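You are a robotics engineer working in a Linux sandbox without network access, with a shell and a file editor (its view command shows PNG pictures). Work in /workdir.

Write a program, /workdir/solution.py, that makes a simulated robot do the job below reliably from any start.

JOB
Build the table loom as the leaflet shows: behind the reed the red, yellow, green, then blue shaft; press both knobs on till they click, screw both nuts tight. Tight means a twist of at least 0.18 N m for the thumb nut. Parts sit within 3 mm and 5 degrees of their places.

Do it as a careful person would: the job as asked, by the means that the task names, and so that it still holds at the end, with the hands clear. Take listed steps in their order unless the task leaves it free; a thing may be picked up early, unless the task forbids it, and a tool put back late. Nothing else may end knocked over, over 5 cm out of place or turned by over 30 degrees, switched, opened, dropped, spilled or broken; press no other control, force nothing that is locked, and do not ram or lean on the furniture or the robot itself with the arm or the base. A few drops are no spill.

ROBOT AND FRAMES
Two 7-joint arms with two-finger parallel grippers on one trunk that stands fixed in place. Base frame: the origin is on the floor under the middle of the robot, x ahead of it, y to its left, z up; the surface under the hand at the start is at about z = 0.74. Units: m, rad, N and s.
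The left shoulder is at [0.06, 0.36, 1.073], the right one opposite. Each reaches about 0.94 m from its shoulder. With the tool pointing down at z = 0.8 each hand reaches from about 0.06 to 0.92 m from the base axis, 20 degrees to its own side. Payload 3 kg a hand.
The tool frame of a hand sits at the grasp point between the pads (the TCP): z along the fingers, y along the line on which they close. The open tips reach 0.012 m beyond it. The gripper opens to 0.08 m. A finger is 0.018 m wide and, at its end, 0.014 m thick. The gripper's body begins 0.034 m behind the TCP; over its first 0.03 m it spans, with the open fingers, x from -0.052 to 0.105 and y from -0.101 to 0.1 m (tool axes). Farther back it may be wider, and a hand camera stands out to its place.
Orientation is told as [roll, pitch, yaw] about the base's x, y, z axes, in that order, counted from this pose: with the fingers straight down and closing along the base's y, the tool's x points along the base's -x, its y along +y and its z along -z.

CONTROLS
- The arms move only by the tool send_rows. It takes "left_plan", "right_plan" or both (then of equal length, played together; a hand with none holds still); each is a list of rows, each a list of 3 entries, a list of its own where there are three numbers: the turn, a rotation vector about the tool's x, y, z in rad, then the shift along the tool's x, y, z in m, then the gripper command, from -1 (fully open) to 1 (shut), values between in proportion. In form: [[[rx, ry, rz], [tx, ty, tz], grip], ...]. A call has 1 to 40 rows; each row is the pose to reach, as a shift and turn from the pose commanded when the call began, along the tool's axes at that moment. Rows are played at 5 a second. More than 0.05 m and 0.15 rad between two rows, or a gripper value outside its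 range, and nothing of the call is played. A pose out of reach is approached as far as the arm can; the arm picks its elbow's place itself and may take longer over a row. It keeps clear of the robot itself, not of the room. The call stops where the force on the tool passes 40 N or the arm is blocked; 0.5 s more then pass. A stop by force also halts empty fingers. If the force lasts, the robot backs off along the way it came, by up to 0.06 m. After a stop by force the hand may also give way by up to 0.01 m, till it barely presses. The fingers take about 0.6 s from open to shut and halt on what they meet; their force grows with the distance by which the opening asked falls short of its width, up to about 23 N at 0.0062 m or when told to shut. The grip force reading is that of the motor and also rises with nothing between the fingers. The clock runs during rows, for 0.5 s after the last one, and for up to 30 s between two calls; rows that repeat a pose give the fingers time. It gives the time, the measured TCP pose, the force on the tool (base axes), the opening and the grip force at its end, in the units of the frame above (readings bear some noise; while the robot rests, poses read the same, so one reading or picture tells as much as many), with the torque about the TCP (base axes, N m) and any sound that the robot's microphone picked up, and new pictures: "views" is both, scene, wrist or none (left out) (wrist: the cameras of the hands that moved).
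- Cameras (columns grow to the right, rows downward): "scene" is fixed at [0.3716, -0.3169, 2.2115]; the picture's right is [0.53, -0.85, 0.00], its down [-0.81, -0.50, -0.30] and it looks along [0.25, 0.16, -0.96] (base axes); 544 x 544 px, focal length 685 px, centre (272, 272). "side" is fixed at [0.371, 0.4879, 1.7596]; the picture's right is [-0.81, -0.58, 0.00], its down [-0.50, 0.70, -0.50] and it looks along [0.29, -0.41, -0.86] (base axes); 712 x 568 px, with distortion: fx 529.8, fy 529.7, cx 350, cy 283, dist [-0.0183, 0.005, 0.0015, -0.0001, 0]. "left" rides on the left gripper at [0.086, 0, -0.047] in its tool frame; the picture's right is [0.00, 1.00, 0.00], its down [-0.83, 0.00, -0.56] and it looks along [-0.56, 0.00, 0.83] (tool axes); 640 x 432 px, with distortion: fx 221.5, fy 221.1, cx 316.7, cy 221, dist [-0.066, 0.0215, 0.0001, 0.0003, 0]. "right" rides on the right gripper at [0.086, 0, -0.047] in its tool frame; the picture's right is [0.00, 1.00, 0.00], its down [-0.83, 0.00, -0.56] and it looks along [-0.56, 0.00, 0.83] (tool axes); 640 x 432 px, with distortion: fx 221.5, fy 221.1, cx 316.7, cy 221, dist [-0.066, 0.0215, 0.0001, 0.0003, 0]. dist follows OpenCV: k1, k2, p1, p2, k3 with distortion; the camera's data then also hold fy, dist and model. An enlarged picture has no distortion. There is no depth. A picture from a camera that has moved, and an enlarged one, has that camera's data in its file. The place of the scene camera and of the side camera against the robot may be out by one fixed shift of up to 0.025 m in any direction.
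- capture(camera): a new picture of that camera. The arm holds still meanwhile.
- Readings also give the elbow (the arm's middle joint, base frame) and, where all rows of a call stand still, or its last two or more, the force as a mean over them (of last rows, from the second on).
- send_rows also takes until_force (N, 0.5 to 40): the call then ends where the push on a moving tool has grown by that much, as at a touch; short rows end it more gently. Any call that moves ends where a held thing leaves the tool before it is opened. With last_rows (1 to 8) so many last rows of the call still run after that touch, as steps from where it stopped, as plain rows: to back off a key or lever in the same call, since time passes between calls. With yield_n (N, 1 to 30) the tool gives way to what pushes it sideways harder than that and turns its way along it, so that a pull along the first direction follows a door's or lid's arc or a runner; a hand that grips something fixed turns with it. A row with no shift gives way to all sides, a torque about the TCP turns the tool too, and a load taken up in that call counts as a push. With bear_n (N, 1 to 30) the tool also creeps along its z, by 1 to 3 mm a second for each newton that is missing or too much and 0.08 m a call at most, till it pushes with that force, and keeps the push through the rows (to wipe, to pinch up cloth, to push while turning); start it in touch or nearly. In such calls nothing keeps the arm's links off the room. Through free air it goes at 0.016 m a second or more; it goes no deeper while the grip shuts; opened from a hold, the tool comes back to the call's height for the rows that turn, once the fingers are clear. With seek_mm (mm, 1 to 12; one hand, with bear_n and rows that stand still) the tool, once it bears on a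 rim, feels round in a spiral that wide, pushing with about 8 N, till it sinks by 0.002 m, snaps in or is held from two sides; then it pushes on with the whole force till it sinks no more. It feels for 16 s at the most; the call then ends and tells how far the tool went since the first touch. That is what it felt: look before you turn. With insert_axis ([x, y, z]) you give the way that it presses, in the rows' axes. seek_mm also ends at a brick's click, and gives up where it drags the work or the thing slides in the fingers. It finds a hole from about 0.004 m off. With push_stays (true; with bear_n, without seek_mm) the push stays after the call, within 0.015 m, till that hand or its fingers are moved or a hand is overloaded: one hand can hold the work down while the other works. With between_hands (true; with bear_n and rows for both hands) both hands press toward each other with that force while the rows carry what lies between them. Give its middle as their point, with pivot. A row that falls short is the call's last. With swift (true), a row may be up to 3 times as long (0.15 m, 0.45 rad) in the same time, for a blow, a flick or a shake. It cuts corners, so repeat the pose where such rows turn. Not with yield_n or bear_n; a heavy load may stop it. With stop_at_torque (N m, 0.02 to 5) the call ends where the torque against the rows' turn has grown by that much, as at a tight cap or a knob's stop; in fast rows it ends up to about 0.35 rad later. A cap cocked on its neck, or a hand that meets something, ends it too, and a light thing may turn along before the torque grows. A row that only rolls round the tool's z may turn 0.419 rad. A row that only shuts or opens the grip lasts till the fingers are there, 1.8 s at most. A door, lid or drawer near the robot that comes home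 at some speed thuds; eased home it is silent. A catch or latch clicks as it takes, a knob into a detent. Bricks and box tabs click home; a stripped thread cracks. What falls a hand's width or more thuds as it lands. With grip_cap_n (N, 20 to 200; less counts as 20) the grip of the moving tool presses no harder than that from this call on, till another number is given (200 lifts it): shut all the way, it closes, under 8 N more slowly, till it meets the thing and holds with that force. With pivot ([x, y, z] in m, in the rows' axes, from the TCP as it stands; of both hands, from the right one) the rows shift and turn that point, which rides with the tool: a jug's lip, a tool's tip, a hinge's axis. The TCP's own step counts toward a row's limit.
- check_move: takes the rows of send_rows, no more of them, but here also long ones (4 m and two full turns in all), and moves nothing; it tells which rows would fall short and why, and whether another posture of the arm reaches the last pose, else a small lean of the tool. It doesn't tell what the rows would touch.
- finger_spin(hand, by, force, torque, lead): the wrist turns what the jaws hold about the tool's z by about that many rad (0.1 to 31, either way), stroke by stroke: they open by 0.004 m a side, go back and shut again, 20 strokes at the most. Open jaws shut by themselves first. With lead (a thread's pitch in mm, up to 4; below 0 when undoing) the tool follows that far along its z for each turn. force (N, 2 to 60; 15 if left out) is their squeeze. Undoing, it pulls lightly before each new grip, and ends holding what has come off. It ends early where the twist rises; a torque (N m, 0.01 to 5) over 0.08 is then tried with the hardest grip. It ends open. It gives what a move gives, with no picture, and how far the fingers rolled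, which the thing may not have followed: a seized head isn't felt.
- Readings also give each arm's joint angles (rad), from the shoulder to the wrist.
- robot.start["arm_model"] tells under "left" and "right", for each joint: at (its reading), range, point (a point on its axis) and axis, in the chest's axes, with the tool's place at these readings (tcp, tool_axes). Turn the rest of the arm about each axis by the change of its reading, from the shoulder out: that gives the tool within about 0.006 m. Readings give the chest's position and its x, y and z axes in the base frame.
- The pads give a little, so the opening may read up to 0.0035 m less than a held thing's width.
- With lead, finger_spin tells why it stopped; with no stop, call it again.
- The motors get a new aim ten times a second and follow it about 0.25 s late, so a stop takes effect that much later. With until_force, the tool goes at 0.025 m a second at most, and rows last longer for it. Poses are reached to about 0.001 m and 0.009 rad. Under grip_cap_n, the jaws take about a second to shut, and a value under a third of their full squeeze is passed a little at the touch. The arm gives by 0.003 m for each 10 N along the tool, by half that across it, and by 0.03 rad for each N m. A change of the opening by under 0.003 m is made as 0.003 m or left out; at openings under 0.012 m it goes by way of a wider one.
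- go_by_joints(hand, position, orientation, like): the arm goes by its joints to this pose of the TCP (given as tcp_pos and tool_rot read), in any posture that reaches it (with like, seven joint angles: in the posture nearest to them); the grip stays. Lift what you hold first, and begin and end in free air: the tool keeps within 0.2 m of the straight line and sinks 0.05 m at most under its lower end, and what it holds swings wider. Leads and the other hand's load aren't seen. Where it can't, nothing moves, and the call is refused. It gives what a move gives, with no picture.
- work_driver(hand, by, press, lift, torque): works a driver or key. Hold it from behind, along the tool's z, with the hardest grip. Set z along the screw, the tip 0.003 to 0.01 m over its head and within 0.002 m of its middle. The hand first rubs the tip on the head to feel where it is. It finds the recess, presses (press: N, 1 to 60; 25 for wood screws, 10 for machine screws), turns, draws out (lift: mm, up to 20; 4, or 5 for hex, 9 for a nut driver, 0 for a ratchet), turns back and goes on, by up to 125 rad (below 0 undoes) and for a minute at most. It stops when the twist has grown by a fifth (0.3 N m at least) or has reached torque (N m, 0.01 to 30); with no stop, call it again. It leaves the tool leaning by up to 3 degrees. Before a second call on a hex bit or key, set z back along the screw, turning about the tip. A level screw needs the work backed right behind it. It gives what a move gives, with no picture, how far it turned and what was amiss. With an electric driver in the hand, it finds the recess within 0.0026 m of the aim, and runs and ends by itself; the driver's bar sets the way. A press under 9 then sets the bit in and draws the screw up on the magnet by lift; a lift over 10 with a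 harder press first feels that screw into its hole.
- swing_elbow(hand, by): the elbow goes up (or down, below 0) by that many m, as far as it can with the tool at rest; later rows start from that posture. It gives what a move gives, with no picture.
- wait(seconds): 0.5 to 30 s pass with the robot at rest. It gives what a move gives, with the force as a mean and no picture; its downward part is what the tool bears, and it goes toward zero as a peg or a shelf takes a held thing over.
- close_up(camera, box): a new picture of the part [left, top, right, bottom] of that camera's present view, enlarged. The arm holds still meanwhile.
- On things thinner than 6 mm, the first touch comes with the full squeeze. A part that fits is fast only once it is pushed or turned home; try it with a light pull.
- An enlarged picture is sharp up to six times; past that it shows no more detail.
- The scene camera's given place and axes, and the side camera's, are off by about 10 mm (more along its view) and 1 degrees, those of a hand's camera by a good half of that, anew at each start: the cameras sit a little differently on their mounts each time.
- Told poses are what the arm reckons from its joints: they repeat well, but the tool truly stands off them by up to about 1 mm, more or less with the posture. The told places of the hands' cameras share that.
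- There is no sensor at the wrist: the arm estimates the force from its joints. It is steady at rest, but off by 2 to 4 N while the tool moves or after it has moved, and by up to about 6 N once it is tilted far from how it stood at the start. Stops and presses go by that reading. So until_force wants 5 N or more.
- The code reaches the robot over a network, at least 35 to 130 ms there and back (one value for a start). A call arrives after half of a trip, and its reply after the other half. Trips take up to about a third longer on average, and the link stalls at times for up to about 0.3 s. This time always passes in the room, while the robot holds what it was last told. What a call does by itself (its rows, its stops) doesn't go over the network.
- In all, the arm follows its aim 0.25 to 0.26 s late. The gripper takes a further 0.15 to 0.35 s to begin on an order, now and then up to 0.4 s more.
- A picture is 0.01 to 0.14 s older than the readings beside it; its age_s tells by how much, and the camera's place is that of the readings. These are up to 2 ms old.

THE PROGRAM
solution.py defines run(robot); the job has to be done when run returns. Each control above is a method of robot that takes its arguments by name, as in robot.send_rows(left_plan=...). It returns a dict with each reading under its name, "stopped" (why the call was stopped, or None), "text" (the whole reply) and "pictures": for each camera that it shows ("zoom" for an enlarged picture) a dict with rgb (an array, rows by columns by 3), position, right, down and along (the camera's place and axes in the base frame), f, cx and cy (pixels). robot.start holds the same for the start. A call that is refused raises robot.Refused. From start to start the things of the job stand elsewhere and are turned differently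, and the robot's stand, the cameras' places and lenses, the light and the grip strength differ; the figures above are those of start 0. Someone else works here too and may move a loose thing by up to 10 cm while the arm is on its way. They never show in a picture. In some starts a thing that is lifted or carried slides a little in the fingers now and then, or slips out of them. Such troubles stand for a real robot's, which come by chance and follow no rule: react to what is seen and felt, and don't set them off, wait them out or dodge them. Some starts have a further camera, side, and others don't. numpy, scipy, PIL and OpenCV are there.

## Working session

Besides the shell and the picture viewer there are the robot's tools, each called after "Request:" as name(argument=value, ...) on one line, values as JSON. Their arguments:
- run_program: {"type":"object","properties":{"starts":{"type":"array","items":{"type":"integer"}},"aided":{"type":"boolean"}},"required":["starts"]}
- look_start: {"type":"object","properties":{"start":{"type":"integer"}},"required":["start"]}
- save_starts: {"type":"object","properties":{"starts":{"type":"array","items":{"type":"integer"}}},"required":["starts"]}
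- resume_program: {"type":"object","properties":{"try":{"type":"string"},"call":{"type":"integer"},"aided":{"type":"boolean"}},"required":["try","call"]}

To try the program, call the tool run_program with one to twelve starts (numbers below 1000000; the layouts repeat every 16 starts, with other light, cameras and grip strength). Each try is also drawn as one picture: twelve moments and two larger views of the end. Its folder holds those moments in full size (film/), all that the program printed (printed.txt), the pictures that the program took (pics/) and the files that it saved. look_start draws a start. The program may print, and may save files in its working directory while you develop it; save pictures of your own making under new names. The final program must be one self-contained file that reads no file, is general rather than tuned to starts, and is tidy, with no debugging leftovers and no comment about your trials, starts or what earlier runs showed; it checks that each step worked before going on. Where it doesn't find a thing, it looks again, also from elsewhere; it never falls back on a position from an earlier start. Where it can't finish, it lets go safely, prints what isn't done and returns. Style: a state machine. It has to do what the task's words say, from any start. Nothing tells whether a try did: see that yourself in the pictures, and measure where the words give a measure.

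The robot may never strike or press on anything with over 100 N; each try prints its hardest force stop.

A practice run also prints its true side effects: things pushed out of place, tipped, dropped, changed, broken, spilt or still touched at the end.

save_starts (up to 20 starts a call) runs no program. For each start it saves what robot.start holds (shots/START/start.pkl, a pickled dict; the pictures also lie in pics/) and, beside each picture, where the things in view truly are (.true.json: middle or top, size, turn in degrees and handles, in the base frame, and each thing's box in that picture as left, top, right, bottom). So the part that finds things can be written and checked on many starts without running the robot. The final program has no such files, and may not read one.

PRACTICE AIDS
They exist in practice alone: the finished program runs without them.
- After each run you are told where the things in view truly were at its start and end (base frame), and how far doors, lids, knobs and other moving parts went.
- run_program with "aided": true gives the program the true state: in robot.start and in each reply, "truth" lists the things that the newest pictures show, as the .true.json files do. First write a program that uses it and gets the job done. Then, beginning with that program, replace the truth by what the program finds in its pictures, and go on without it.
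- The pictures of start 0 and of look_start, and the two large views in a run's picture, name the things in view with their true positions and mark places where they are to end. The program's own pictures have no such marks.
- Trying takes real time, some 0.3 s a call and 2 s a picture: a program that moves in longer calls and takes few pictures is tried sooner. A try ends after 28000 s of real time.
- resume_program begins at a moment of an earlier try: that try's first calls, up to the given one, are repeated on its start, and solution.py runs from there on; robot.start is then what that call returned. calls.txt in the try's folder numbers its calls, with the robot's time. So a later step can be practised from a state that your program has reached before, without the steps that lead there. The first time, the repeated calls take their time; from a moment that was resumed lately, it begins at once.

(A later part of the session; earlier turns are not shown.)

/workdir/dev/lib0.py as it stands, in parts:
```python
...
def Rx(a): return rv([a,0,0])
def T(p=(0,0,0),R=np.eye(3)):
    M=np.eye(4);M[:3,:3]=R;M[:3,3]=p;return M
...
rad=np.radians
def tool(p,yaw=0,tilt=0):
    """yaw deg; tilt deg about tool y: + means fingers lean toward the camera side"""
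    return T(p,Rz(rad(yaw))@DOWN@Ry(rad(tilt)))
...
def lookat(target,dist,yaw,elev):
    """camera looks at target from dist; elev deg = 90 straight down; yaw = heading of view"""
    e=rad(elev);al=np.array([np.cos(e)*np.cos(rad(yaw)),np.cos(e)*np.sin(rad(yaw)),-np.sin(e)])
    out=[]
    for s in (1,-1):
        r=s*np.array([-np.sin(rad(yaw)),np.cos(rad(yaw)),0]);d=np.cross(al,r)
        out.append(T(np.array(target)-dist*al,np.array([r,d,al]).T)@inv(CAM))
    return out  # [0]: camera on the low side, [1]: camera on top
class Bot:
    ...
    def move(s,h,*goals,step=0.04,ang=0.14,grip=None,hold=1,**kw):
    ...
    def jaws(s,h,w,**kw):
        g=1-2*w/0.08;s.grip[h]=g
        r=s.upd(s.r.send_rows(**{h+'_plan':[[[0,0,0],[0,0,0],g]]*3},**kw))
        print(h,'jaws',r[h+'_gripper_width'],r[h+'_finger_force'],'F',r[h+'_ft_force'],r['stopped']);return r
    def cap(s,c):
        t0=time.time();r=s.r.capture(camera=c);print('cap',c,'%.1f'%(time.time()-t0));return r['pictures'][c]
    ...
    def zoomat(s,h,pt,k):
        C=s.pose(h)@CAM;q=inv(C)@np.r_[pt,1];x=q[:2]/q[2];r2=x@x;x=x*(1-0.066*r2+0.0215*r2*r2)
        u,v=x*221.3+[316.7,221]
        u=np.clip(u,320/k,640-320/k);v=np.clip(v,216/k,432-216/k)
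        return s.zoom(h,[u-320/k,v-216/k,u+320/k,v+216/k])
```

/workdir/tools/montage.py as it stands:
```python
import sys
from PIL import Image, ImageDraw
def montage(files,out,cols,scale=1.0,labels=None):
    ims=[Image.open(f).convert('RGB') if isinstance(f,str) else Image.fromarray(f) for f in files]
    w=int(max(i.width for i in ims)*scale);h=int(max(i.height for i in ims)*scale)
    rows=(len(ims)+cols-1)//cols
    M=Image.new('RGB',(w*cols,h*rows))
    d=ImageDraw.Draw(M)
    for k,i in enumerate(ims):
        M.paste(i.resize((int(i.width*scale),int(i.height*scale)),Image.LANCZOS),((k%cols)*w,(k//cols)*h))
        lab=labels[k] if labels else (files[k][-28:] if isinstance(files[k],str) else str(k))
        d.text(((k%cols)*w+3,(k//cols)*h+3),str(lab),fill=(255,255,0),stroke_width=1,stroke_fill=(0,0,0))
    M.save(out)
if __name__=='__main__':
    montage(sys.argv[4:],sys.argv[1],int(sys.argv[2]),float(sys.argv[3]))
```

Request:
run_program(starts=[4])

```text
start 4: the program ran to its end; ended at 21 s after 18 calls; force stops 0; side effects: none; picture: runs/005_start4/film.png
truly, at the start (base frame, m): loom base middle [0.817, -0.155, 0.753], turned -85.0 degrees; loom side middle [0.815, 0.277, 0.79], turned -84.0 degrees; breast beam middle [0.84, 0.055, 0.753], turned 0.0 degrees; castle post middle [0.869, -0.579, 0.837], turned -81.0 degrees; loom side middle [0.852, 0.378, 0.79], turned -87.0 degrees; breast beam middle [0.78, 0.097, 0.753], turned 0.0 degrees; castle post middle [0.902, -0.688, 0.837], turned -67.0 degrees; cloth roller middle [0.588, -0.473, 0.761], turned 0.0 degrees; warp roller middle [0.662, -0.473, 0.761], turned 180.0 degrees; red heddle shaft middle [0.84, -0.44, 0.797], turned -90.0 degrees; yellow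 heddle shaft middle [0.756, -0.44, 0.797], turned -90.0 degrees; green heddle shaft middle [0.882, -0.44, 0.797], turned -90.0 degrees; blue heddle shaft middle [0.798, -0.44, 0.797], turned -90.0 degrees; loom reed middle [0.924, -0.44, 0.812], turned -90.0 degrees; reed cap middle [0.812, 0.14, 0.752], turned -2.0 degrees; castle top middle [0.816, 0.202, 0.748], turned -1.0 degrees
truly, at the end (base frame, m): loom base middle [0.817, -0.155, 0.753], turned -85.0 degrees; loom side middle [0.815, 0.277, 0.79], turned -84.0 degrees; breast beam middle [0.84, 0.055, 0.753], turned 0.0 degrees; castle post middle [0.869, -0.579, 0.837], turned -81.0 degrees; loom side middle [0.852, 0.378, 0.79], turned -87.0 degrees; breast beam middle [0.78, 0.097, 0.753], turned 0.0 degrees; castle post middle [0.902, -0.688, 0.837], turned -67.0 degrees; cloth roller middle [0.588, -0.473, 0.761], turned 0.0 degrees; warp roller middle [0.662, -0.473, 0.761], turned 180.0 degrees; red heddle shaft middle [0.84, -0.44, 0.797], turned -90.0 degrees; yellow heddle shaft middle [0.756, -0.44, 0.797], turned -90.0 degrees; green heddle shaft middle [0.882, -0.44, 0.797], turned -90.0 degrees; blue heddle shaft middle [0.798, -0.44, 0.797], turned -90.0 degrees; loom reed middle [0.924, -0.44, 0.812], turned -90.0 degrees; reed cap middle [0.812, 0.14, 0.752], turned -2.0 degrees; castle top middle [0.816, 0.202, 0.748], turned -1.0 degrees
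left t 1.6 real 0.8 at [0.5495 0.1997 1.1501] err mm [ 0.5 -0.3 -0.1] deg [-0.0001 -0.1146 -0.1146] F [0.2, -0.4, -1.1] w 0.0799 0.0
right t 4.5 real 1.4 at [ 0.4501 -0.2996  1.0998] err mm [-0.1  0.4  0.2] deg [0.     0.1146 0.    ] F [-0.3, -0.6, 0.3] w 0.0799 0.2
right t 7.9 real 1.7 at [ 0.5496 -0.1134  1.2353] err mm [-0.1327  0.4    -0.8186] deg [-0.1696 -0.0512 -0.2317] F [0.0, -1.8, -0.6] w 0.0799 0.0
cap right 0.8
zoom right 0.4 (435, 640, 3) 874.5 279.3 197.0
zoom right 0.4 (435, 640, 3) 379.0 302.1 128.5
left t 11.3 real 1.6 at [0.5503 0.1996 1.1503] err mm [-0.4  0.3 -0.3] deg [-0.0003  0.1146  0.2981] F [0.4, 0.1, -1.7] w 0.0799 0.1
zoom right 0.5 (435, 640, 3) 650.4 321.5 202.8
zoom right 0.4 (435, 640, 3) 379.3 321.2 158.3
left jaws 0.0 34.8 F [0.4, 0.1, -1.7] None
zoom right 0.5 (435, 640, 3) 1319.0 322.7 287.8
cap left 0.6
left jaws 0.03 0.0 F [0.4, 0.1, -1.7] None
cap left 0.5
left t 18.4 real 1.5 at [0.5503 0.2004 1.15  ] err mm [-0.3  0.4  0. ] deg [-0.0002 -0.1146 -0.2292] F [0.9, -0.5, -0.7] w 0.03 0.1
left t 21.2 real 1.4 at [0.55   0.2005 1.1995] err mm [ 0.      0.5792 -0.4056] deg [ 0.3283  0.1814 -0.3756] F [0.3, -0.1, -1.7] w 0.03 0.2
zoom right 0.5 (435, 640, 3) 650.4 321.5 202.8
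cap scene 0.3
```

```bash
cd /workdir; P=runs/005_start4/pics; ls $P | grep png | tr '\n' ' '; python3 tools/montage.py tmp/m1.png 3 1.0 $(ls $P/*.png | grep -v 000_ | tail -n +2 | head -9)
```

```text
000_left.png 000_right.png 000_scene.png 000_side.png 005_right.png 006_zoom.png 007_zoom.png 009_zoom.png 010_zoom.png 013_zoom.png 014_left.png 016_left.png 020_zoom.png 021_scene.png 
```

View /workdir/tmp/m1.png

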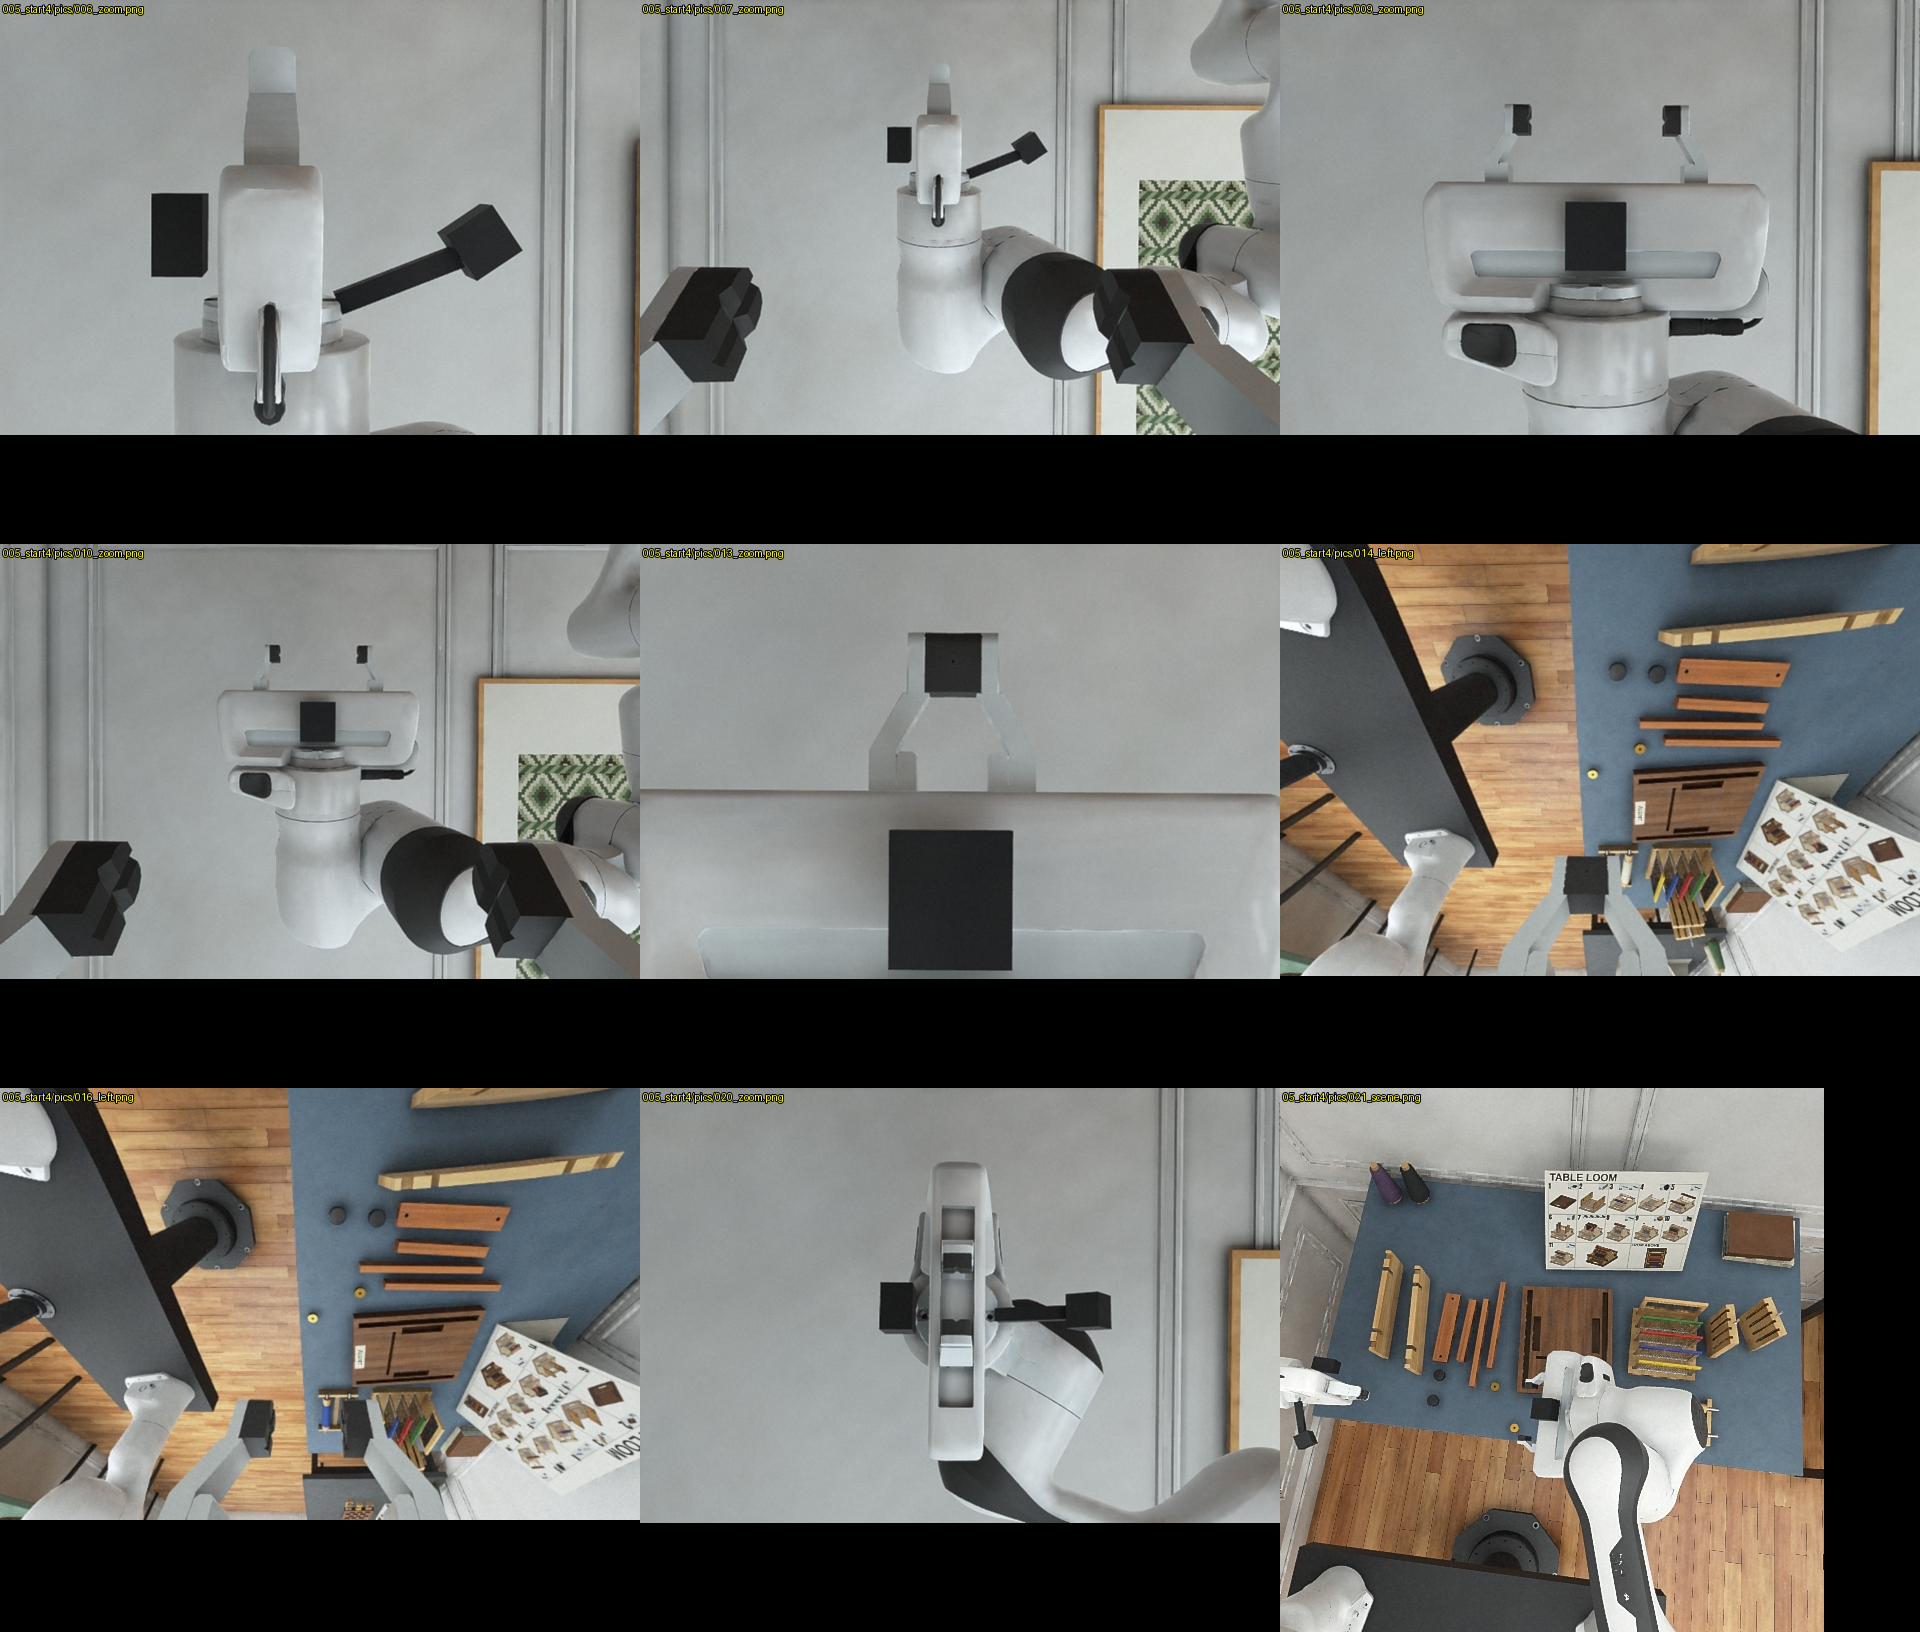

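```bash
cd /workdir; cat > tools/cam.py <<'E'
import json,numpy as np,cv2
from PIL import Image
np.set_printoptions(precision=4,suppress=True,linewidth=160)
def load(f):
    f=f.rsplit('.',1)[0] if f.endswith(('.png','.json')) else f
    p=json.load(open(f+'.json'));p={k:(np.array(v) if isinstance(v,list) else v) for k,v in p.items()}
    p['rgb']=np.array(Image.open(f+'.png').convert('RGB'));return p
def back(p,u,v,z):
    K=np.array([[p['f'],0,p['cx']],[0,p.get('fy',p['f']),p['cy']],[0,0,1.]])
    x=cv2.undistortPoints(np.array([[[u,v]]],float),K,np.array(p.get('dist',np.zeros(5)),float))[0,0]
    d=x[0]*p['right']+x[1]*p['down']+p['along'];return p['position']+d*(z-p['position'][2])/d[2]
E
python3 - <<'E'
import sys;sys.path.insert(0,'tools')
from cam import *
p=load('runs/005_start4/pics/014_left')
for u,v in((1617,672),(1657,674),(1640,749),(1593,775),(1684,672),(1781,674),(1569,560),(1585,850)): print(back(p,u-1280,v-544,0.755 if u not in(1569,1585) else 0.74))
E
```

```text
[0.5882 0.1988 0.755 ]
[0.6647 0.1954 0.755 ]
[0.6487 0.0302 0.755 ]
[ 0.5394 -0.044   0.755 ]
[0.716  0.1996 0.755 ]
[0.9087 0.199  0.755 ]
[0.5069 0.3662 0.74  ]
[ 0.5071 -0.3746  0.74  ]
```

```bash
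cd /workdir; cat > dev/e2.py <<'E'
def run(robot):
    b=Bot(robot)
    b.move('right',tool([0.45,-0.3,1.1],0,0))
    S=np.array([0.55,0.15,1.1])
    b.move('right',lookat(S+[0,0,-0.02],0.27,90,0)[0])
    def show(name,p,yaw,w,zs,k,ends):
        print('==',name)
        p=np.array(p);up=p.copy();up[2]=0.98
        b.move('left',tool(up,yaw),grip=1-2*w/0.08)
        b.move('left',tool(p+[0,0,0.03],yaw),tool(p,yaw),step=0.02)
        b.jaws('left',0)
        f0=robot.wait(seconds=0.5)['left_ft_force']
        b.move('left',tool(up,yaw),step=0.02)
        f1=robot.wait(seconds=1)['left_ft_force'];print('weight',np.array(f1)-f0)
        b.cap('left')
        b.move('left',tool(S,0))
        for e in ends: b.zoomat('right',S+[e,0,zs],k)
        G=tool(S,0)@T([0,0,0],Rx(rad(80)))
        b.move('left',G)
        for e in ends: b.zoomat('right',S+[e,zs,0],k)
        b.move('left',tool(S,0),tool(up,yaw),tool(p+[0,0,0.03],yaw))
        b.move('left',tool(p+[0,0,0.0005],yaw),step=0.01)
        b.jaws('left',w)
        b.move('left',tool(up,yaw))
    show('knob',[0.587,0.2,0.757],0,0.06,0,6,[0])
    show('nut',[0.647,0.031,0.754],0,0.05,0,6,[0])
    show('beam',[0.78,0.097,0.758],0,0.035,0,5,[-0.1,0.1])
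    show('cap',[0.812,0.14,0.757],-2,0.04,0,2.5,[0])
    # side
    p=np.array([0.815,0.277,0.836]);yaw=6
    b.move('left',tool(p+[0,0,0.1],yaw),grip=0)
    b.move('left',tool(p,yaw),step=0.02);b.jaws('left',0)
    f0=robot.wait(seconds=0.5)['left_ft_force']
    b.move('left',tool(p+[0,0,0.15],yaw),step=0.02)
    f1=robot.wait(seconds=1)['left_ft_force'];print('weight',np.array(f1)-f0)
    b.cap('left')
    b.move('left',tool(S+[0,0,0.02],0))
    b.zoomat('right',S+[0,0,-0.02],1.9)
    for e in (-0.115,0.115): b.zoomat('right',S+[e,0,0],6)
    b.move('left',tool([0.7,0.5,0.99],0),tool([0.7,0.5,0.86],0))
    b.move('left',tool([0.7,0.5,0.82],0),step=0.005,until_force=6)
    b.jaws('left',0.04)
    b.move('left',tool([0.7,0.5,0.98],0))
    show('top',[0.816,0.202,0.754],-1,0.06,0,2.3,[0])
E
cat dev/lib0.py dev/e2.py > solution.py
```

```text
(no output)
```

Request:
run_program(starts=[4])

```text
start 4: the program ran to its end; ended at 168 s after 94 calls; force stops 0; side effects: none; picture: runs/006_start4/film.png
truly, at the start (base frame, m): loom base middle [0.817, -0.155, 0.753], turned -85.0 degrees; loom side middle [0.815, 0.277, 0.79], turned -84.0 degrees; breast beam middle [0.84, 0.055, 0.753], turned 0.0 degrees; castle post middle [0.869, -0.579, 0.837], turned -81.0 degrees; loom side middle [0.852, 0.378, 0.79], turned -87.0 degrees; breast beam middle [0.78, 0.097, 0.753], turned 0.0 degrees; castle post middle [0.902, -0.688, 0.837], turned -67.0 degrees; cloth roller middle [0.588, -0.473, 0.761], turned 0.0 degrees; warp roller middle [0.662, -0.473, 0.761], turned 180.0 degrees; red heddle shaft middle [0.84, -0.44, 0.797], turned -90.0 degrees; yellow heddle shaft middle [0.756, -0.44, 0.797], turned -90.0 degrees; green heddle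 shaft middle [0.882, -0.44, 0.797], turned -90.0 degrees; blue heddle shaft middle [0.798, -0.44, 0.797], turned -90.0 degrees; loom reed middle [0.924, -0.44, 0.812], turned -90.0 degrees; reed cap middle [0.812, 0.14, 0.752], turned -2.0 degrees; castle top middle [0.816, 0.202, 0.748], turned -1.0 degrees
truly, at the end (base frame, m): loom base middle [0.817, -0.155, 0.753], turned -85.0 degrees; loom side middle [0.7, 0.499, 0.79], turned -90.0 degrees; breast beam middle [0.84, 0.052, 0.753], turned 0.0 degrees; castle post middle [0.869, -0.579, 0.837], turned -81.0 degrees; loom side middle [0.852, 0.378, 0.79], turned -87.0 degrees; breast beam middle [0.781, 0.094, 0.753], turned -1.0 degrees; castle post middle [0.902, -0.688, 0.837], turned -67.0 degrees; cloth roller middle [0.588, -0.473, 0.761], turned 0.0 degrees; warp roller middle [0.662, -0.473, 0.761], turned 180.0 degrees; red heddle shaft middle [0.84, -0.44, 0.797], turned -90.0 degrees; yellow heddle shaft middle [0.756, -0.44, 0.797], turned -90.0 degrees; green heddle shaft middle [0.882, -0.44, 0.797], turned -90.0 degrees; blue heddle shaft middle [0.798, -0.44, 0.797], turned -90.0 degrees; loom reed middle [0.924, -0.44, 0.812], turned -90.0 degrees; reed cap middle [0.811, 0.139, 0.752], turned -2.0 degrees; castle top middle [0.816, 0.201, 0.748], turned -1.0 degrees
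.04 0.0
left jaws 0.0159 45.4 F [0.9, 1.0, 0.2] None
left t 125.3 real 2.8 at [0.8147 0.2773 0.9855] err mm [0.267  0.3297 0.5   ] deg [ 0.1146 -0.0003 -0.3025] F [-0.1, -1.1, -3.5] w 0.0159 45.3
weight [-1.  -2.2 -3.9]
cap left 0.5
left t 129.5 real 2.5 at [0.5492 0.1506 1.1202] err mm [ 0.8  0.6 -0.2] deg [-0.229  -0.1149  0.1717] F [1.0, 0.2, -4.9] w 0.0159 45.5
zoom right 0.5 (435, 640, 3) 402.9 319.9 218.2
zoom right 0.4 (435, 640, 3) 1280.2 -231.0 120.9
zoom right 0.4 (435, 640, 3) 1277.2 868.8 125.3
left t 133.5 real 3.5 at [0.7001 0.4997 0.8588] err mm [-0.1 -0.3  1.2] deg [-0.0001  0.1146  0.1146] F [1.1, 0.8, -4.3] w 0.0159 45.2
STOP stopped in row 7 (left hand): the force on the tool changed by as much as was asked; the commanded pose now lies on the row's line, as far along as the tool got
left t 135.4 real 1.8 at [0.7    0.4999 0.836 ] err mm [  0.   -0.1 -16. ] deg [0.1145 0.1147 0.1145] F [0.8, -1.3, -4.2] w 0.0159 44.7
left jaws 0.04 0.0 F [0.8, -1.2, -0.5] None
left t 138.6 real 0.8 at [0.6997 0.4991 0.9806] err mm [ 0.3 -0.9 -0.6] deg [-0.1146 -0.1719 -0.0002] F [0.3, -0.8, 0.5] w 0.04 0.0
== top
left t 141.1 real 1.3 at [0.8164 0.2025 0.9793] err mm [-0.3912  0.5069  0.7   ] deg [-0.1146  0.0002 -0.1979] F [0.3, -1.4, -0.8] w 0.0599 0.1
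left t 144.3 real 1.6 at [0.8161 0.2012 0.7544] err mm [-0.1139 -0.7981 -0.4   ] deg [-0.1146  0.0002 -0.1979] F [1.3, -1.1, -1.9] w 0.0599 0.1
left jaws 0.0437 44.7 F [0.4, 0.6, -0.3] None
left t 150.1 real 2.5 at [0.8166 0.2021 0.9796] err mm [-0.5982  0.1105  0.4   ] deg [-0.1719 -0.0006  0.3751] F [0.9, -1.0, -1.9] w 0.0437 45.4
weight [ 1.9 -2.2 -0.9]
cap left 0.5
left t 154.0 real 1.9 at [0.5498 0.1495 1.1   ] err mm [ 0.2 -0.5  0. ] deg [-0.1149 -0.1143 -0.2866] F [0.3, 0.2, -1.2] w 0.0437 44.8
zoom right 0.5 (435, 640, 3) 491.7 319.9 180.5
left t 156.8 real 2.2 at [0.5503 0.15   1.1005] err mm [-0.3    -0.4924 -0.0868] deg [ 0.2147 -0.1766 -0.3216] F [0.9, 0.5, -2.7] w 0.0437 45.3
zoom right 0.5 (435, 640, 3) 491.5 319.6 180.3
left t 162.4 real 4.4 at [0.8171 0.2006 0.7849] err mm [-1.1243 -1.3806 -0.9   ] deg [-0.1144 -0.1148  0.2031] F [1.0, 1.3, -2.5] w 0.0437 45.0
left t 164.0 real 1.2 at [0.8165 0.2021 0.7543] err mm [-0.4982  0.1087  0.2   ] deg [-0.1144 -0.1148  0.2031] F [1.5, -0.4, -1.5] w 0.0437 45.4
left jaws 0.0596 0.1 F [1.4, -0.6, -0.8] None
left t 167.5 real 0.9 at [0.8161 0.2023 0.9805] err mm [-0.0947  0.3017 -0.5   ] deg [ 0.0003  0.1719 -0.1979] F [1.2, -0.4, -1.5] w 0.0596 0.0
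```

```bash
cd /workdir; P=runs/006_start4/pics; grep -E "==|jaws|weight" runs/006_start4/printed.txt; ls $P | grep png | tr '\n' ' '; python3 tools/montage.py tmp/m1.png 3 1.0 $(ls $P/*zoom.png | head -15)
```

```text
== knob
left jaws 0.0322 45.1 F [1.8, -0.1, -2.1] None
weight [-1.5 -1.2  0.9]
left jaws 0.0603 0.0 F [-0.4, -0.3, -0.5] None
== nut
left jaws 0.0244 45.1 F [0.0, 0.3, -0.7] None
weight [-0.2  0.  -1.1]
left jaws 0.0496 0.0 F [1.1, -0.3, -0.2] None
== beam
left jaws 0.0159 44.8 F [1.7, -1.3, 0.6] None
weight [-1.3  1.7 -2.1]
left jaws 0.0352 0.0 F [0.5, 0.2, -1.5] None
== cap
left jaws 0.0218 45.0 F [1.3, -0.3, -1.0] None
weight [-0.9 -0.1 -2.3]
left jaws 0.04 0.0 F [1.7, 0.8, -0.9] None
left jaws 0.0159 45.4 F [0.9, 1.0, 0.2] None
weight [-1.  -2.2 -3.9]
left jaws 0.04 0.0 F [0.8, -1.2, -0.5] None
== top
left jaws 0.0437 44.7 F [0.4, 0.6, -0.3] None
weight [ 1.9 -2.2 -0.9]
left jaws 0.0596 0.1 F [1.4, -0.6, -0.8] None
000_left.png 000_right.png 000_scene.png 000_side.png 012_left.png 014_zoom.png 016_zoom.png 031_left.png 033_zoom.png 035_zoom.png 049_left.png 052_zoom.png 053_zoom.png 055_zoom.png 056_zoom.png 071_left.png 073_zoom.png 076_zoom.png 090_left.png 092_zoom.png 093_zoom.png 094_zoom.png 108_left.png 110_zoom.png 112_zoom.png 
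```

View /workdir/tmp/m1.png

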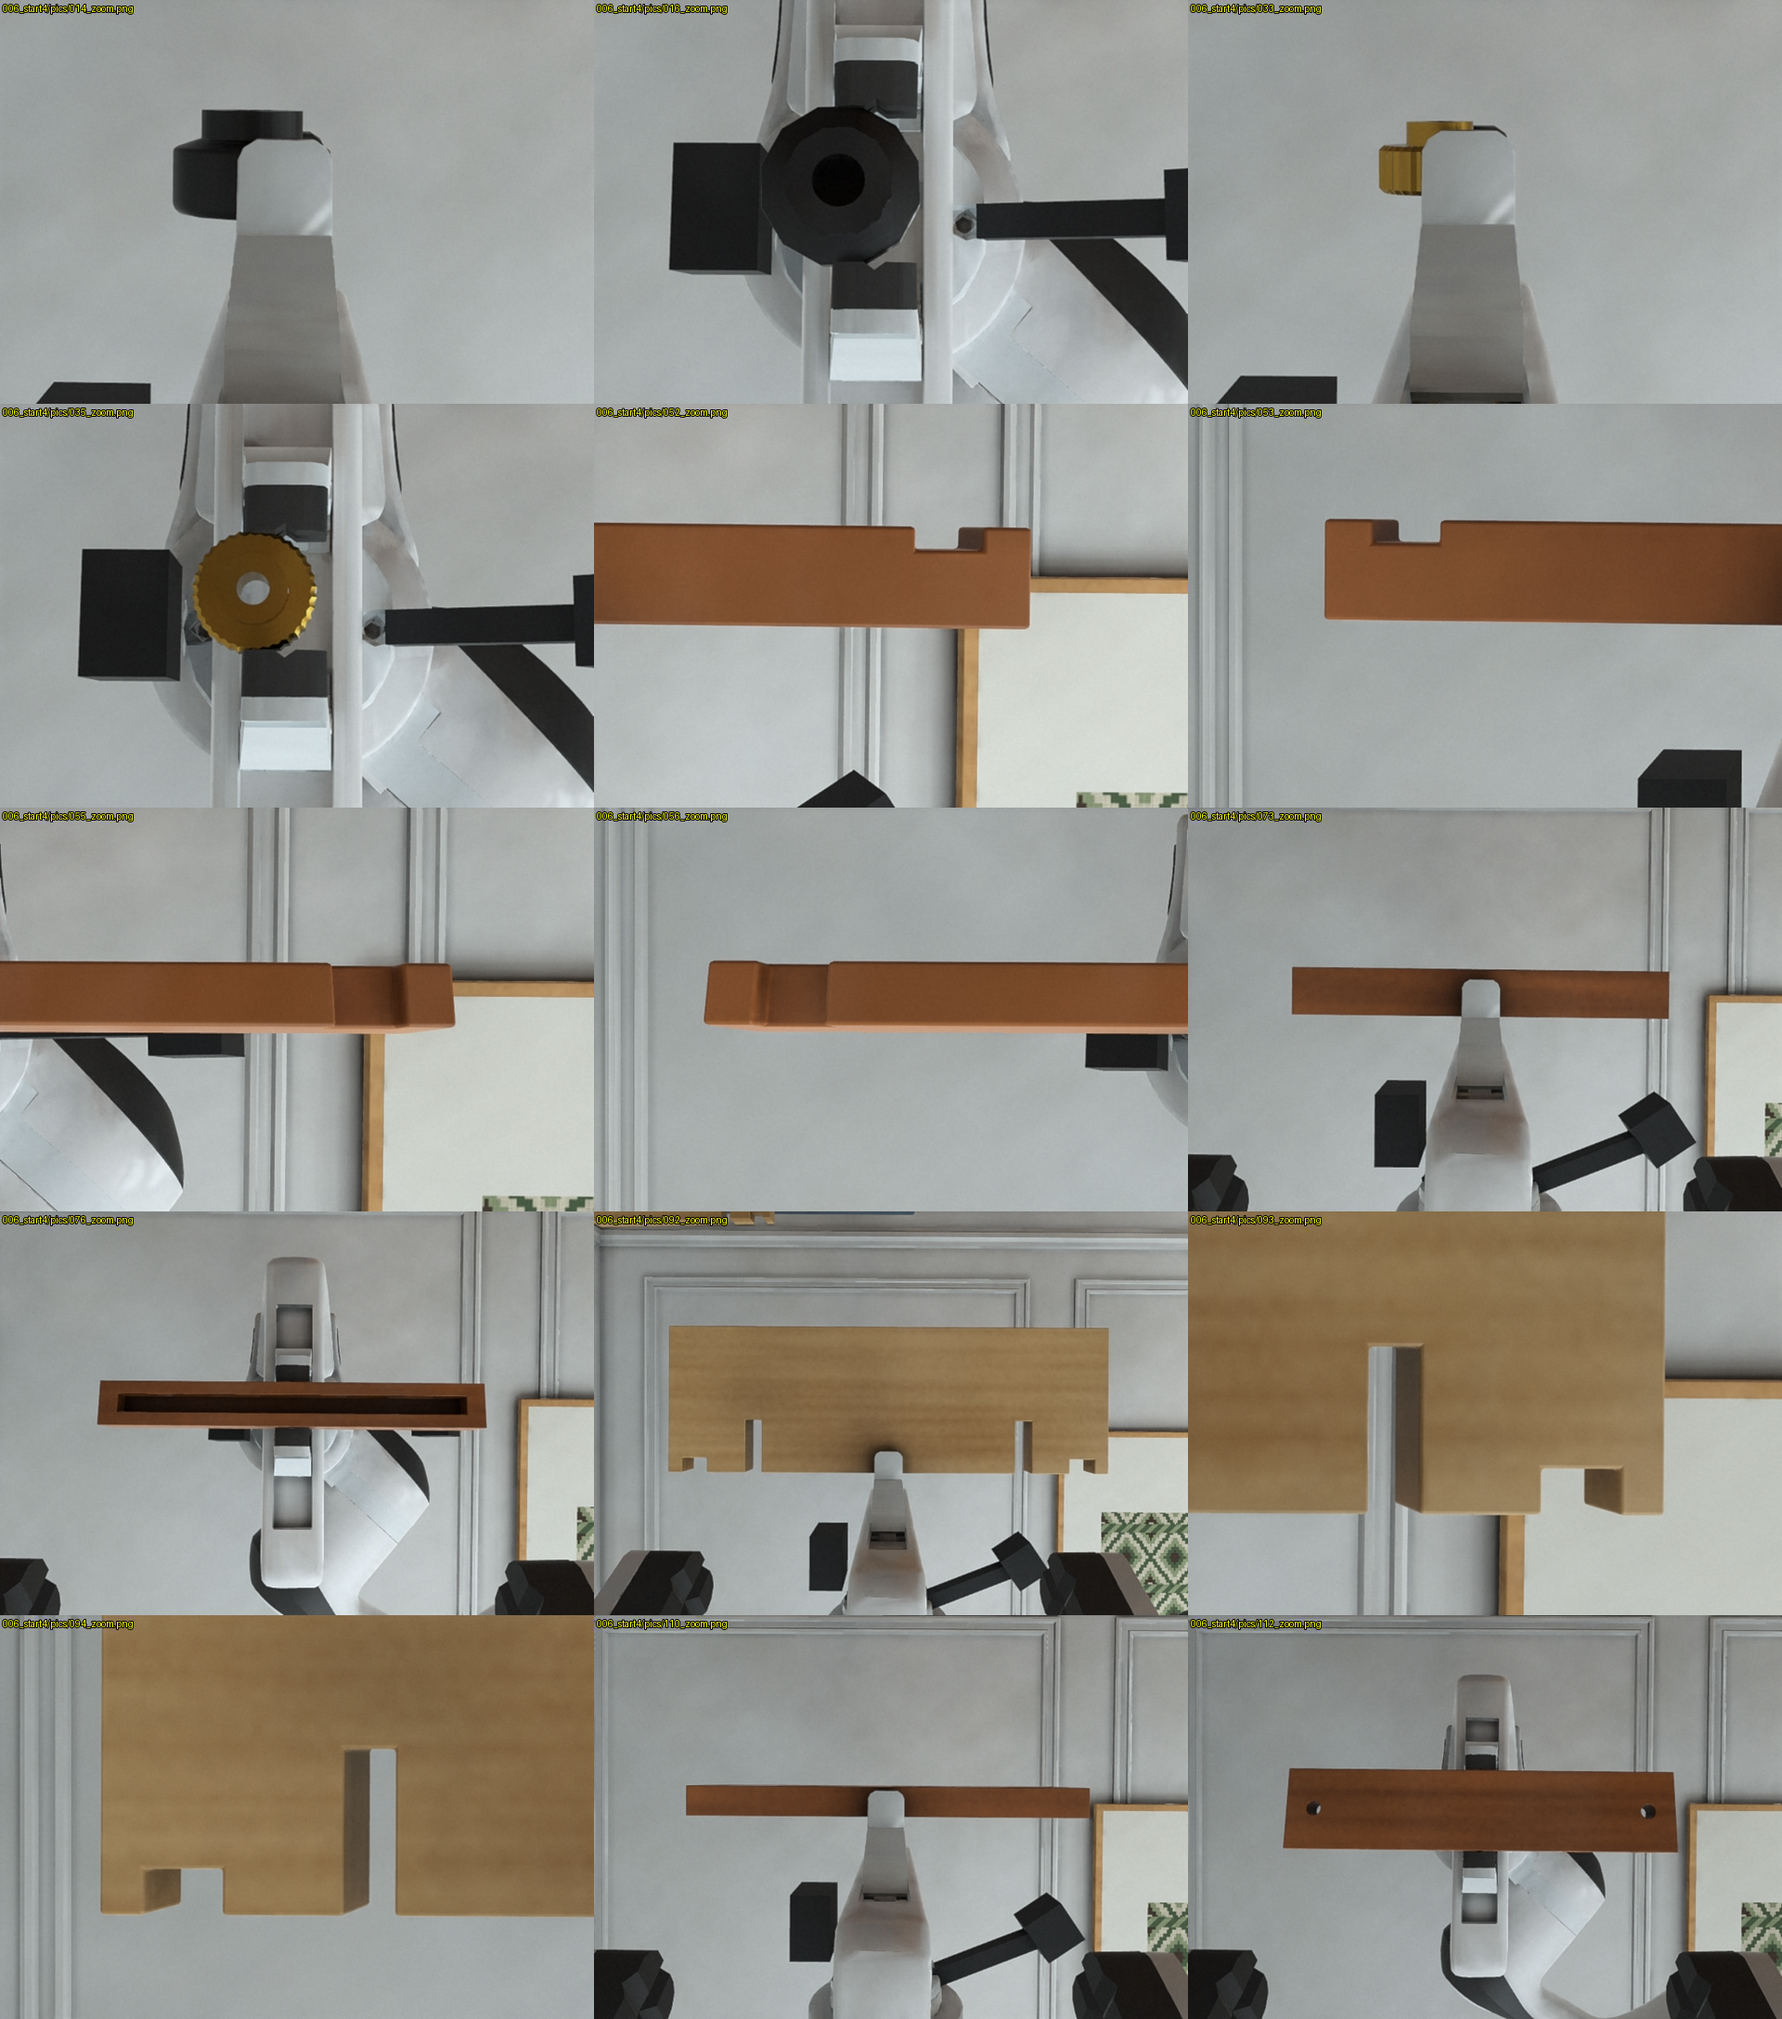

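```bash
cd /workdir; cat > dev/e3.py <<'E'
def run(robot):
    b=Bot(robot)
    B=np.array([0.817,-0.155,0.766])
    b.move('left',tool([0.45,0.45,1.1],0,0))
    print('== base views')
    for p,yaw,tilt in (([0.72,-0.16,0.98],0,0),([0.68,-0.2,1.0],90,0),([0.66,-0.16,1.02],170,25),([0.7,-0.1,1.0],60,10),([0.66,-0.12,1.0],-60,0)):
        b.move('right',tool(p,yaw/2 if yaw>150 else yaw,0),tool(p,yaw,tilt))
        b.zoomat('right',B,1.5)
    for p in ([0.74,-0.25,0.88],[0.72,-0.1,0.88]):
        b.move('right',tool(np.array(p)+[0,0,0.1],0,0),tool(p,0,0))
        b.zoomat('right',[0.78,p[1]+(0.03 if p[1]>-0.2 else 0),0.766],2)
    b.move('right',tool([0.72,-0.1,1.0],0,0),tool([0.62,-0.44,1.0],0,0))
    print('== rack');b.zoomat('right',[0.84,-0.44,0.8],2);b.zoomat('right',[0.625,-0.47,0.76],1.6)
    S=np.array([0.55,-0.15,1.15])
    b.move('left',tool([0.45,0.3,1.1],0,0),lookat(S+[0,0,-0.05],0.27,-90,0)[0])
    def show(name,G,w,shots,lift=0.2):
        print('==',name)
        up=T([-0.03,0,lift])@G;near=T([0,0,0.03])@G
        b.move('right',T([0,0,0.12])@G,grip=1-2*w/0.08)
        b.move('right',near,G,step=0.02)
        b.jaws('right',0);b.cap('right')
        f0=robot.wait(seconds=0.5)['right_ft_force']
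        b.move('right',T([0,0,0.12])@G,up,step=0.02)
        f1=robot.wait(seconds=1)['right_ft_force'];print('weight',np.array(f1)-f0)
        b.cap('right')
        for H,pts,k in shots:
            b.move('right',H)
            for q in pts: b.zoomat('left',S+q,k)
        b.move('right',tool(S,0),up,T([0,0,0.12])@G,near)
        b.move('right',T([0,0,-0.002])@G,step=0.01,until_force=6)
        b.jaws('right',w)
        b.move('right',T([0,0,0.12])@G,up)
    show('roller',tool([0.588,-0.473,0.761],-90),0.05,[(tool(S,0),[[0,0,0]],2),(tool(S,0),[[-0.1,0,0],[0.1,0,0]],5)])
    show('shaft',tool([0.756,-0.44,0.844],-90),0.022,[(tool(S,0),[[0,0,-0.05]],3),(tool(S,-80),[[0,0,-0.05]],3)])
    show('post',tool([0.869,-0.579,0.906],9,-13),0.045,[(tool(S,9-9,-13),[[0,0,-0.07]],2),(tool(S,0,-13),[[0,0,0]],4.5),(tool(S,-90,-13),[[0,0,-0.07]],2),(tool(S,-90,-13),[[0,0,0]],4.5)],lift=0.25)
    b.move('right',tool([0.7,-0.5,1.12],0,0));b.zoomat('right',[0.885,-0.63,0.9],4)
E
cat dev/lib0.py dev/e3.py > solution.py
```

```text
(no output)
```

Request:
run_program(starts=[4])

```text
start 4: the program ran to its end; ended at 136 s after 74 calls; force stops 0; side effects: none; picture: runs/007_start4/film.png
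truly, at the start (base frame, m): loom base middle [0.817, -0.155, 0.753], turned -85.0 degrees; loom side middle [0.815, 0.277, 0.79], turned -84.0 degrees; breast beam middle [0.84, 0.055, 0.753], turned 0.0 degrees; castle post middle [0.869, -0.579, 0.837], turned -81.0 degrees; loom side middle [0.852, 0.378, 0.79], turned -87.0 degrees; breast beam middle [0.78, 0.097, 0.753], turned 0.0 degrees; castle post middle [0.902, -0.688, 0.837], turned -67.0 degrees; cloth roller middle [0.588, -0.473, 0.761], turned 0.0 degrees; warp roller middle [0.662, -0.473, 0.761], turned 180.0 degrees; red heddle shaft middle [0.84, -0.44, 0.797], turned -90.0 degrees; yellow heddle shaft middle [0.756, -0.44, 0.797], turned -90.0 degrees; green heddle shaft middle [0.882, -0.44, 0.797], turned -90.0 degrees; blue heddle shaft middle [0.798, -0.44, 0.797], turned -90.0 degrees; loom reed middle [0.924, -0.44, 0.812], turned -90.0 degrees; reed cap middle [0.812, 0.14, 0.752], turned -2.0 degrees; castle top middle [0.816, 0.202, 0.748], turned -1.0 degrees
truly, at the end (base frame, m): loom base middle [0.817, -0.155, 0.753], turned -85.0 degrees; loom side middle [0.815, 0.277, 0.79], turned -84.0 degrees; breast beam middle [0.84, 0.055, 0.753], turned 0.0 degrees; castle post middle [0.869, -0.579, 0.837], turned -81.0 degrees; loom side middle [0.852, 0.378, 0.79], turned -87.0 degrees; breast beam middle [0.78, 0.097, 0.753], turned 0.0 degrees; castle post middle [0.902, -0.688, 0.837], turned -67.0 degrees; cloth roller middle [0.588, -0.472, 0.761], turned 0.0 degrees; warp roller middle [0.662, -0.473, 0.761], turned -180.0 degrees; red heddle shaft middle [0.84, -0.44, 0.797], turned -90.0 degrees; yellow heddle shaft middle [0.756, -0.439, 0.798], turned -90.0 degrees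; green heddle shaft middle [0.882, -0.44, 0.797], turned -90.0 degrees; blue heddle shaft middle [0.798, -0.44, 0.797], turned -90.0 degrees; loom reed middle [0.924, -0.44, 0.812], turned -90.0 degrees; reed cap middle [0.812, 0.14, 0.752], turned -2.0 degrees; castle top middle [0.816, 0.202, 0.748], turned -1.0 degrees
STOP stopped in row 5 (right hand): the force on the tool changed by as much as was asked; the commanded pose now lies on the row's line, as far along as the tool got
right t 88.4 real 2.2 at [ 0.7563 -0.4391  0.8447] err mm [ 0.9  0.3 -2.7] deg [-0.1149  0.1143  0.2983] F [-1.1, -1.4, -0.8] w 0.0059 44.7
right jaws 0.0218 0.0 F [-0.9, -1.7, -0.7] None
right t 91.9 real 1.1 at [ 0.7257 -0.4398  1.0439] err mm [ 0.2 -0.3  0.1] deg [-0.1721  0.1143  0.1837] F [-0.9, -0.6, -1.1] w 0.0218 0.1
== post
right t 95.9 real 2.0 at [ 0.8657 -0.5761  1.0268] err mm [ 2.5538  3.3805 -1.4106] deg [0.3963 0.2803 1.7361] F [-0.5, -0.9, -0.2] w 0.0451 0.0
right t 98.8 real 1.3 at [ 0.8684 -0.579   0.905 ] err mm [0.8024 0.0939 0.8411] deg [ 0.0268 -0.0061  0.1161] F [0.3, -0.9, 0.2] w 0.0451 0.0
right jaws 0.0218 44.0 F [0.7, -0.8, 0.2] None
cap right 0.6
right t 103.6 real 2.0 at [ 0.8681 -0.5788  1.0105] err mm [  4.6948  -4.3547 148.2434] deg [0.0267 0.1084 0.1161] F [-0.7, 0.0, -4.6] w 0.0218 44.9
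weight [-0.4  0.6 -4.6]
cap right 0.6
right t 109.2 real 3.7 at [ 0.5481 -0.1503  1.1496] err mm [ 1.9413 -0.3    -0.0377] deg [-0.0886 -0.1781  0.1114] F [-0.9, -1.6, -2.9] w 0.0218 44.9
zoom left 0.5 (435, 640, 3) 424.2 318.1 252.9
right t 110.2 real 0.8 at [ 0.5501 -0.1505  1.1503] err mm [-0.1649 -0.5    -0.2698] deg [ 0.0247  0.1081 -0.391 ] F [-0.7, -1.3, -3.5] w 0.0218 44.5
zoom left 0.5 (435, 640, 3) 980.5 315.5 37.1
right t 113.4 real 3.0 at [ 0.5508 -0.1497  1.1497] err mm [0.3598 0.8    0.2248] deg [-0.2651  0.1088 -0.1559] F [0.7, 0.0, -3.3] w 0.0218 45.0
zoom left 0.6 (435, 640, 3) 424.2 318.8 252.9
right t 114.4 real 0.8 at [ 0.5495 -0.1501  1.1501] err mm [-0.1199 -0.5    -0.0749] deg [ 0.3278 -0.0057  0.1789] F [-0.5, 0.3, -3.7] w 0.0218 45.0
zoom left 0.5 (435, 640, 3) 979.9 315.3 37.6
right t 120.2 real 6.0 at [ 0.8286 -0.5661  1.1552] err mm [ -12.3956   19.0611 -222.1041] deg [0.268  0.3956 0.6745] F [-0.8, -1.4, -4.4] w 0.0218 44.9
right t 131.1 real 9.6 at [ 0.8688 -0.5784  0.9051] err mm [-0.1464  0.6239 -1.0951] deg [ 0.0899  0.1083 -0.1073] F [-0.5, -2.4, -2.2] w 0.0218 44.8
right jaws 0.0448 0.1 F [-0.3, -1.8, -0.5] None
right t 134.1 real 1.0 at [ 0.8677 -0.5792  1.016 ] err mm [  3.9035  -4.6872 142.7814] deg [-0.2206 -0.1787  0.283 ] F [-0.3, -2.0, -1.7] w 0.0448 0.0
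right t 136.3 real 1.2 at [ 0.6995 -0.4992  1.1195] err mm [0.5 0.8 0.5] deg [ 0.1148 -0.1717  0.1721] F [-0.4, -1.1, -0.1] w 0.0448 0.1
zoom right 0.5 (435, 640, 3) 853.2 624.7 42.9
```

```bash
cd /workdir; P=runs/007_start4/pics; grep -E "==|jaws|weight|STOP" runs/007_start4/printed.txt | cut -c1-100; ls $P | grep png | tr '\n' ' '; python3 tools/montage.py tmp/m1.png 3 0.9 $(ls $P/*zoom.png | head -9);  python3 tools/montage.py tmp/m2.png 3 1.0 $(ls $P/*zoom.png | tail -n +10) $(ls $P/*right.png | tail -n 2)
```

```text
== base views
== rack
== roller
right jaws 0.03 44.8 F [1.5, -0.3, 0.2] None
weight [-2.2 -0.5 -2.7]
STOP stopped in row 5 (right hand): the force on the tool changed by as much as was asked; the comma
right jaws 0.05 0.1 F [-0.1, -0.2, 0.1] None
== shaft
right jaws 0.0059 45.2 F [-1.4, 0.5, 2.3] None
weight [ 1.2 -1.5 -4.3]
STOP stopped in row 5 (right hand): the force on the tool changed by as much as was asked; the comma
right jaws 0.0218 0.0 F [-0.9, -1.7, -0.7] None
== post
right jaws 0.0218 44.0 F [0.7, -0.8, 0.2] None
weight [-0.4  0.6 -4.6]
right jaws 0.0448 0.1 F [-0.3, -1.8, -0.5] None
000_left.png 000_right.png 000_scene.png 000_side.png 004_zoom.png 006_zoom.png 009_zoom.png 011_zoom.png 014_zoom.png 016_zoom.png 019_zoom.png 021_zoom.png 022_zoom.png 029_right.png 034_right.png 036_zoom.png 039_zoom.png 040_zoom.png 050_right.png 055_right.png 057_zoom.png 060_zoom.png 071_right.png 076_right.png 078_zoom.png 080_zoom.png 083_zoom.png 085_zoom.png 093_zoom.png 
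```

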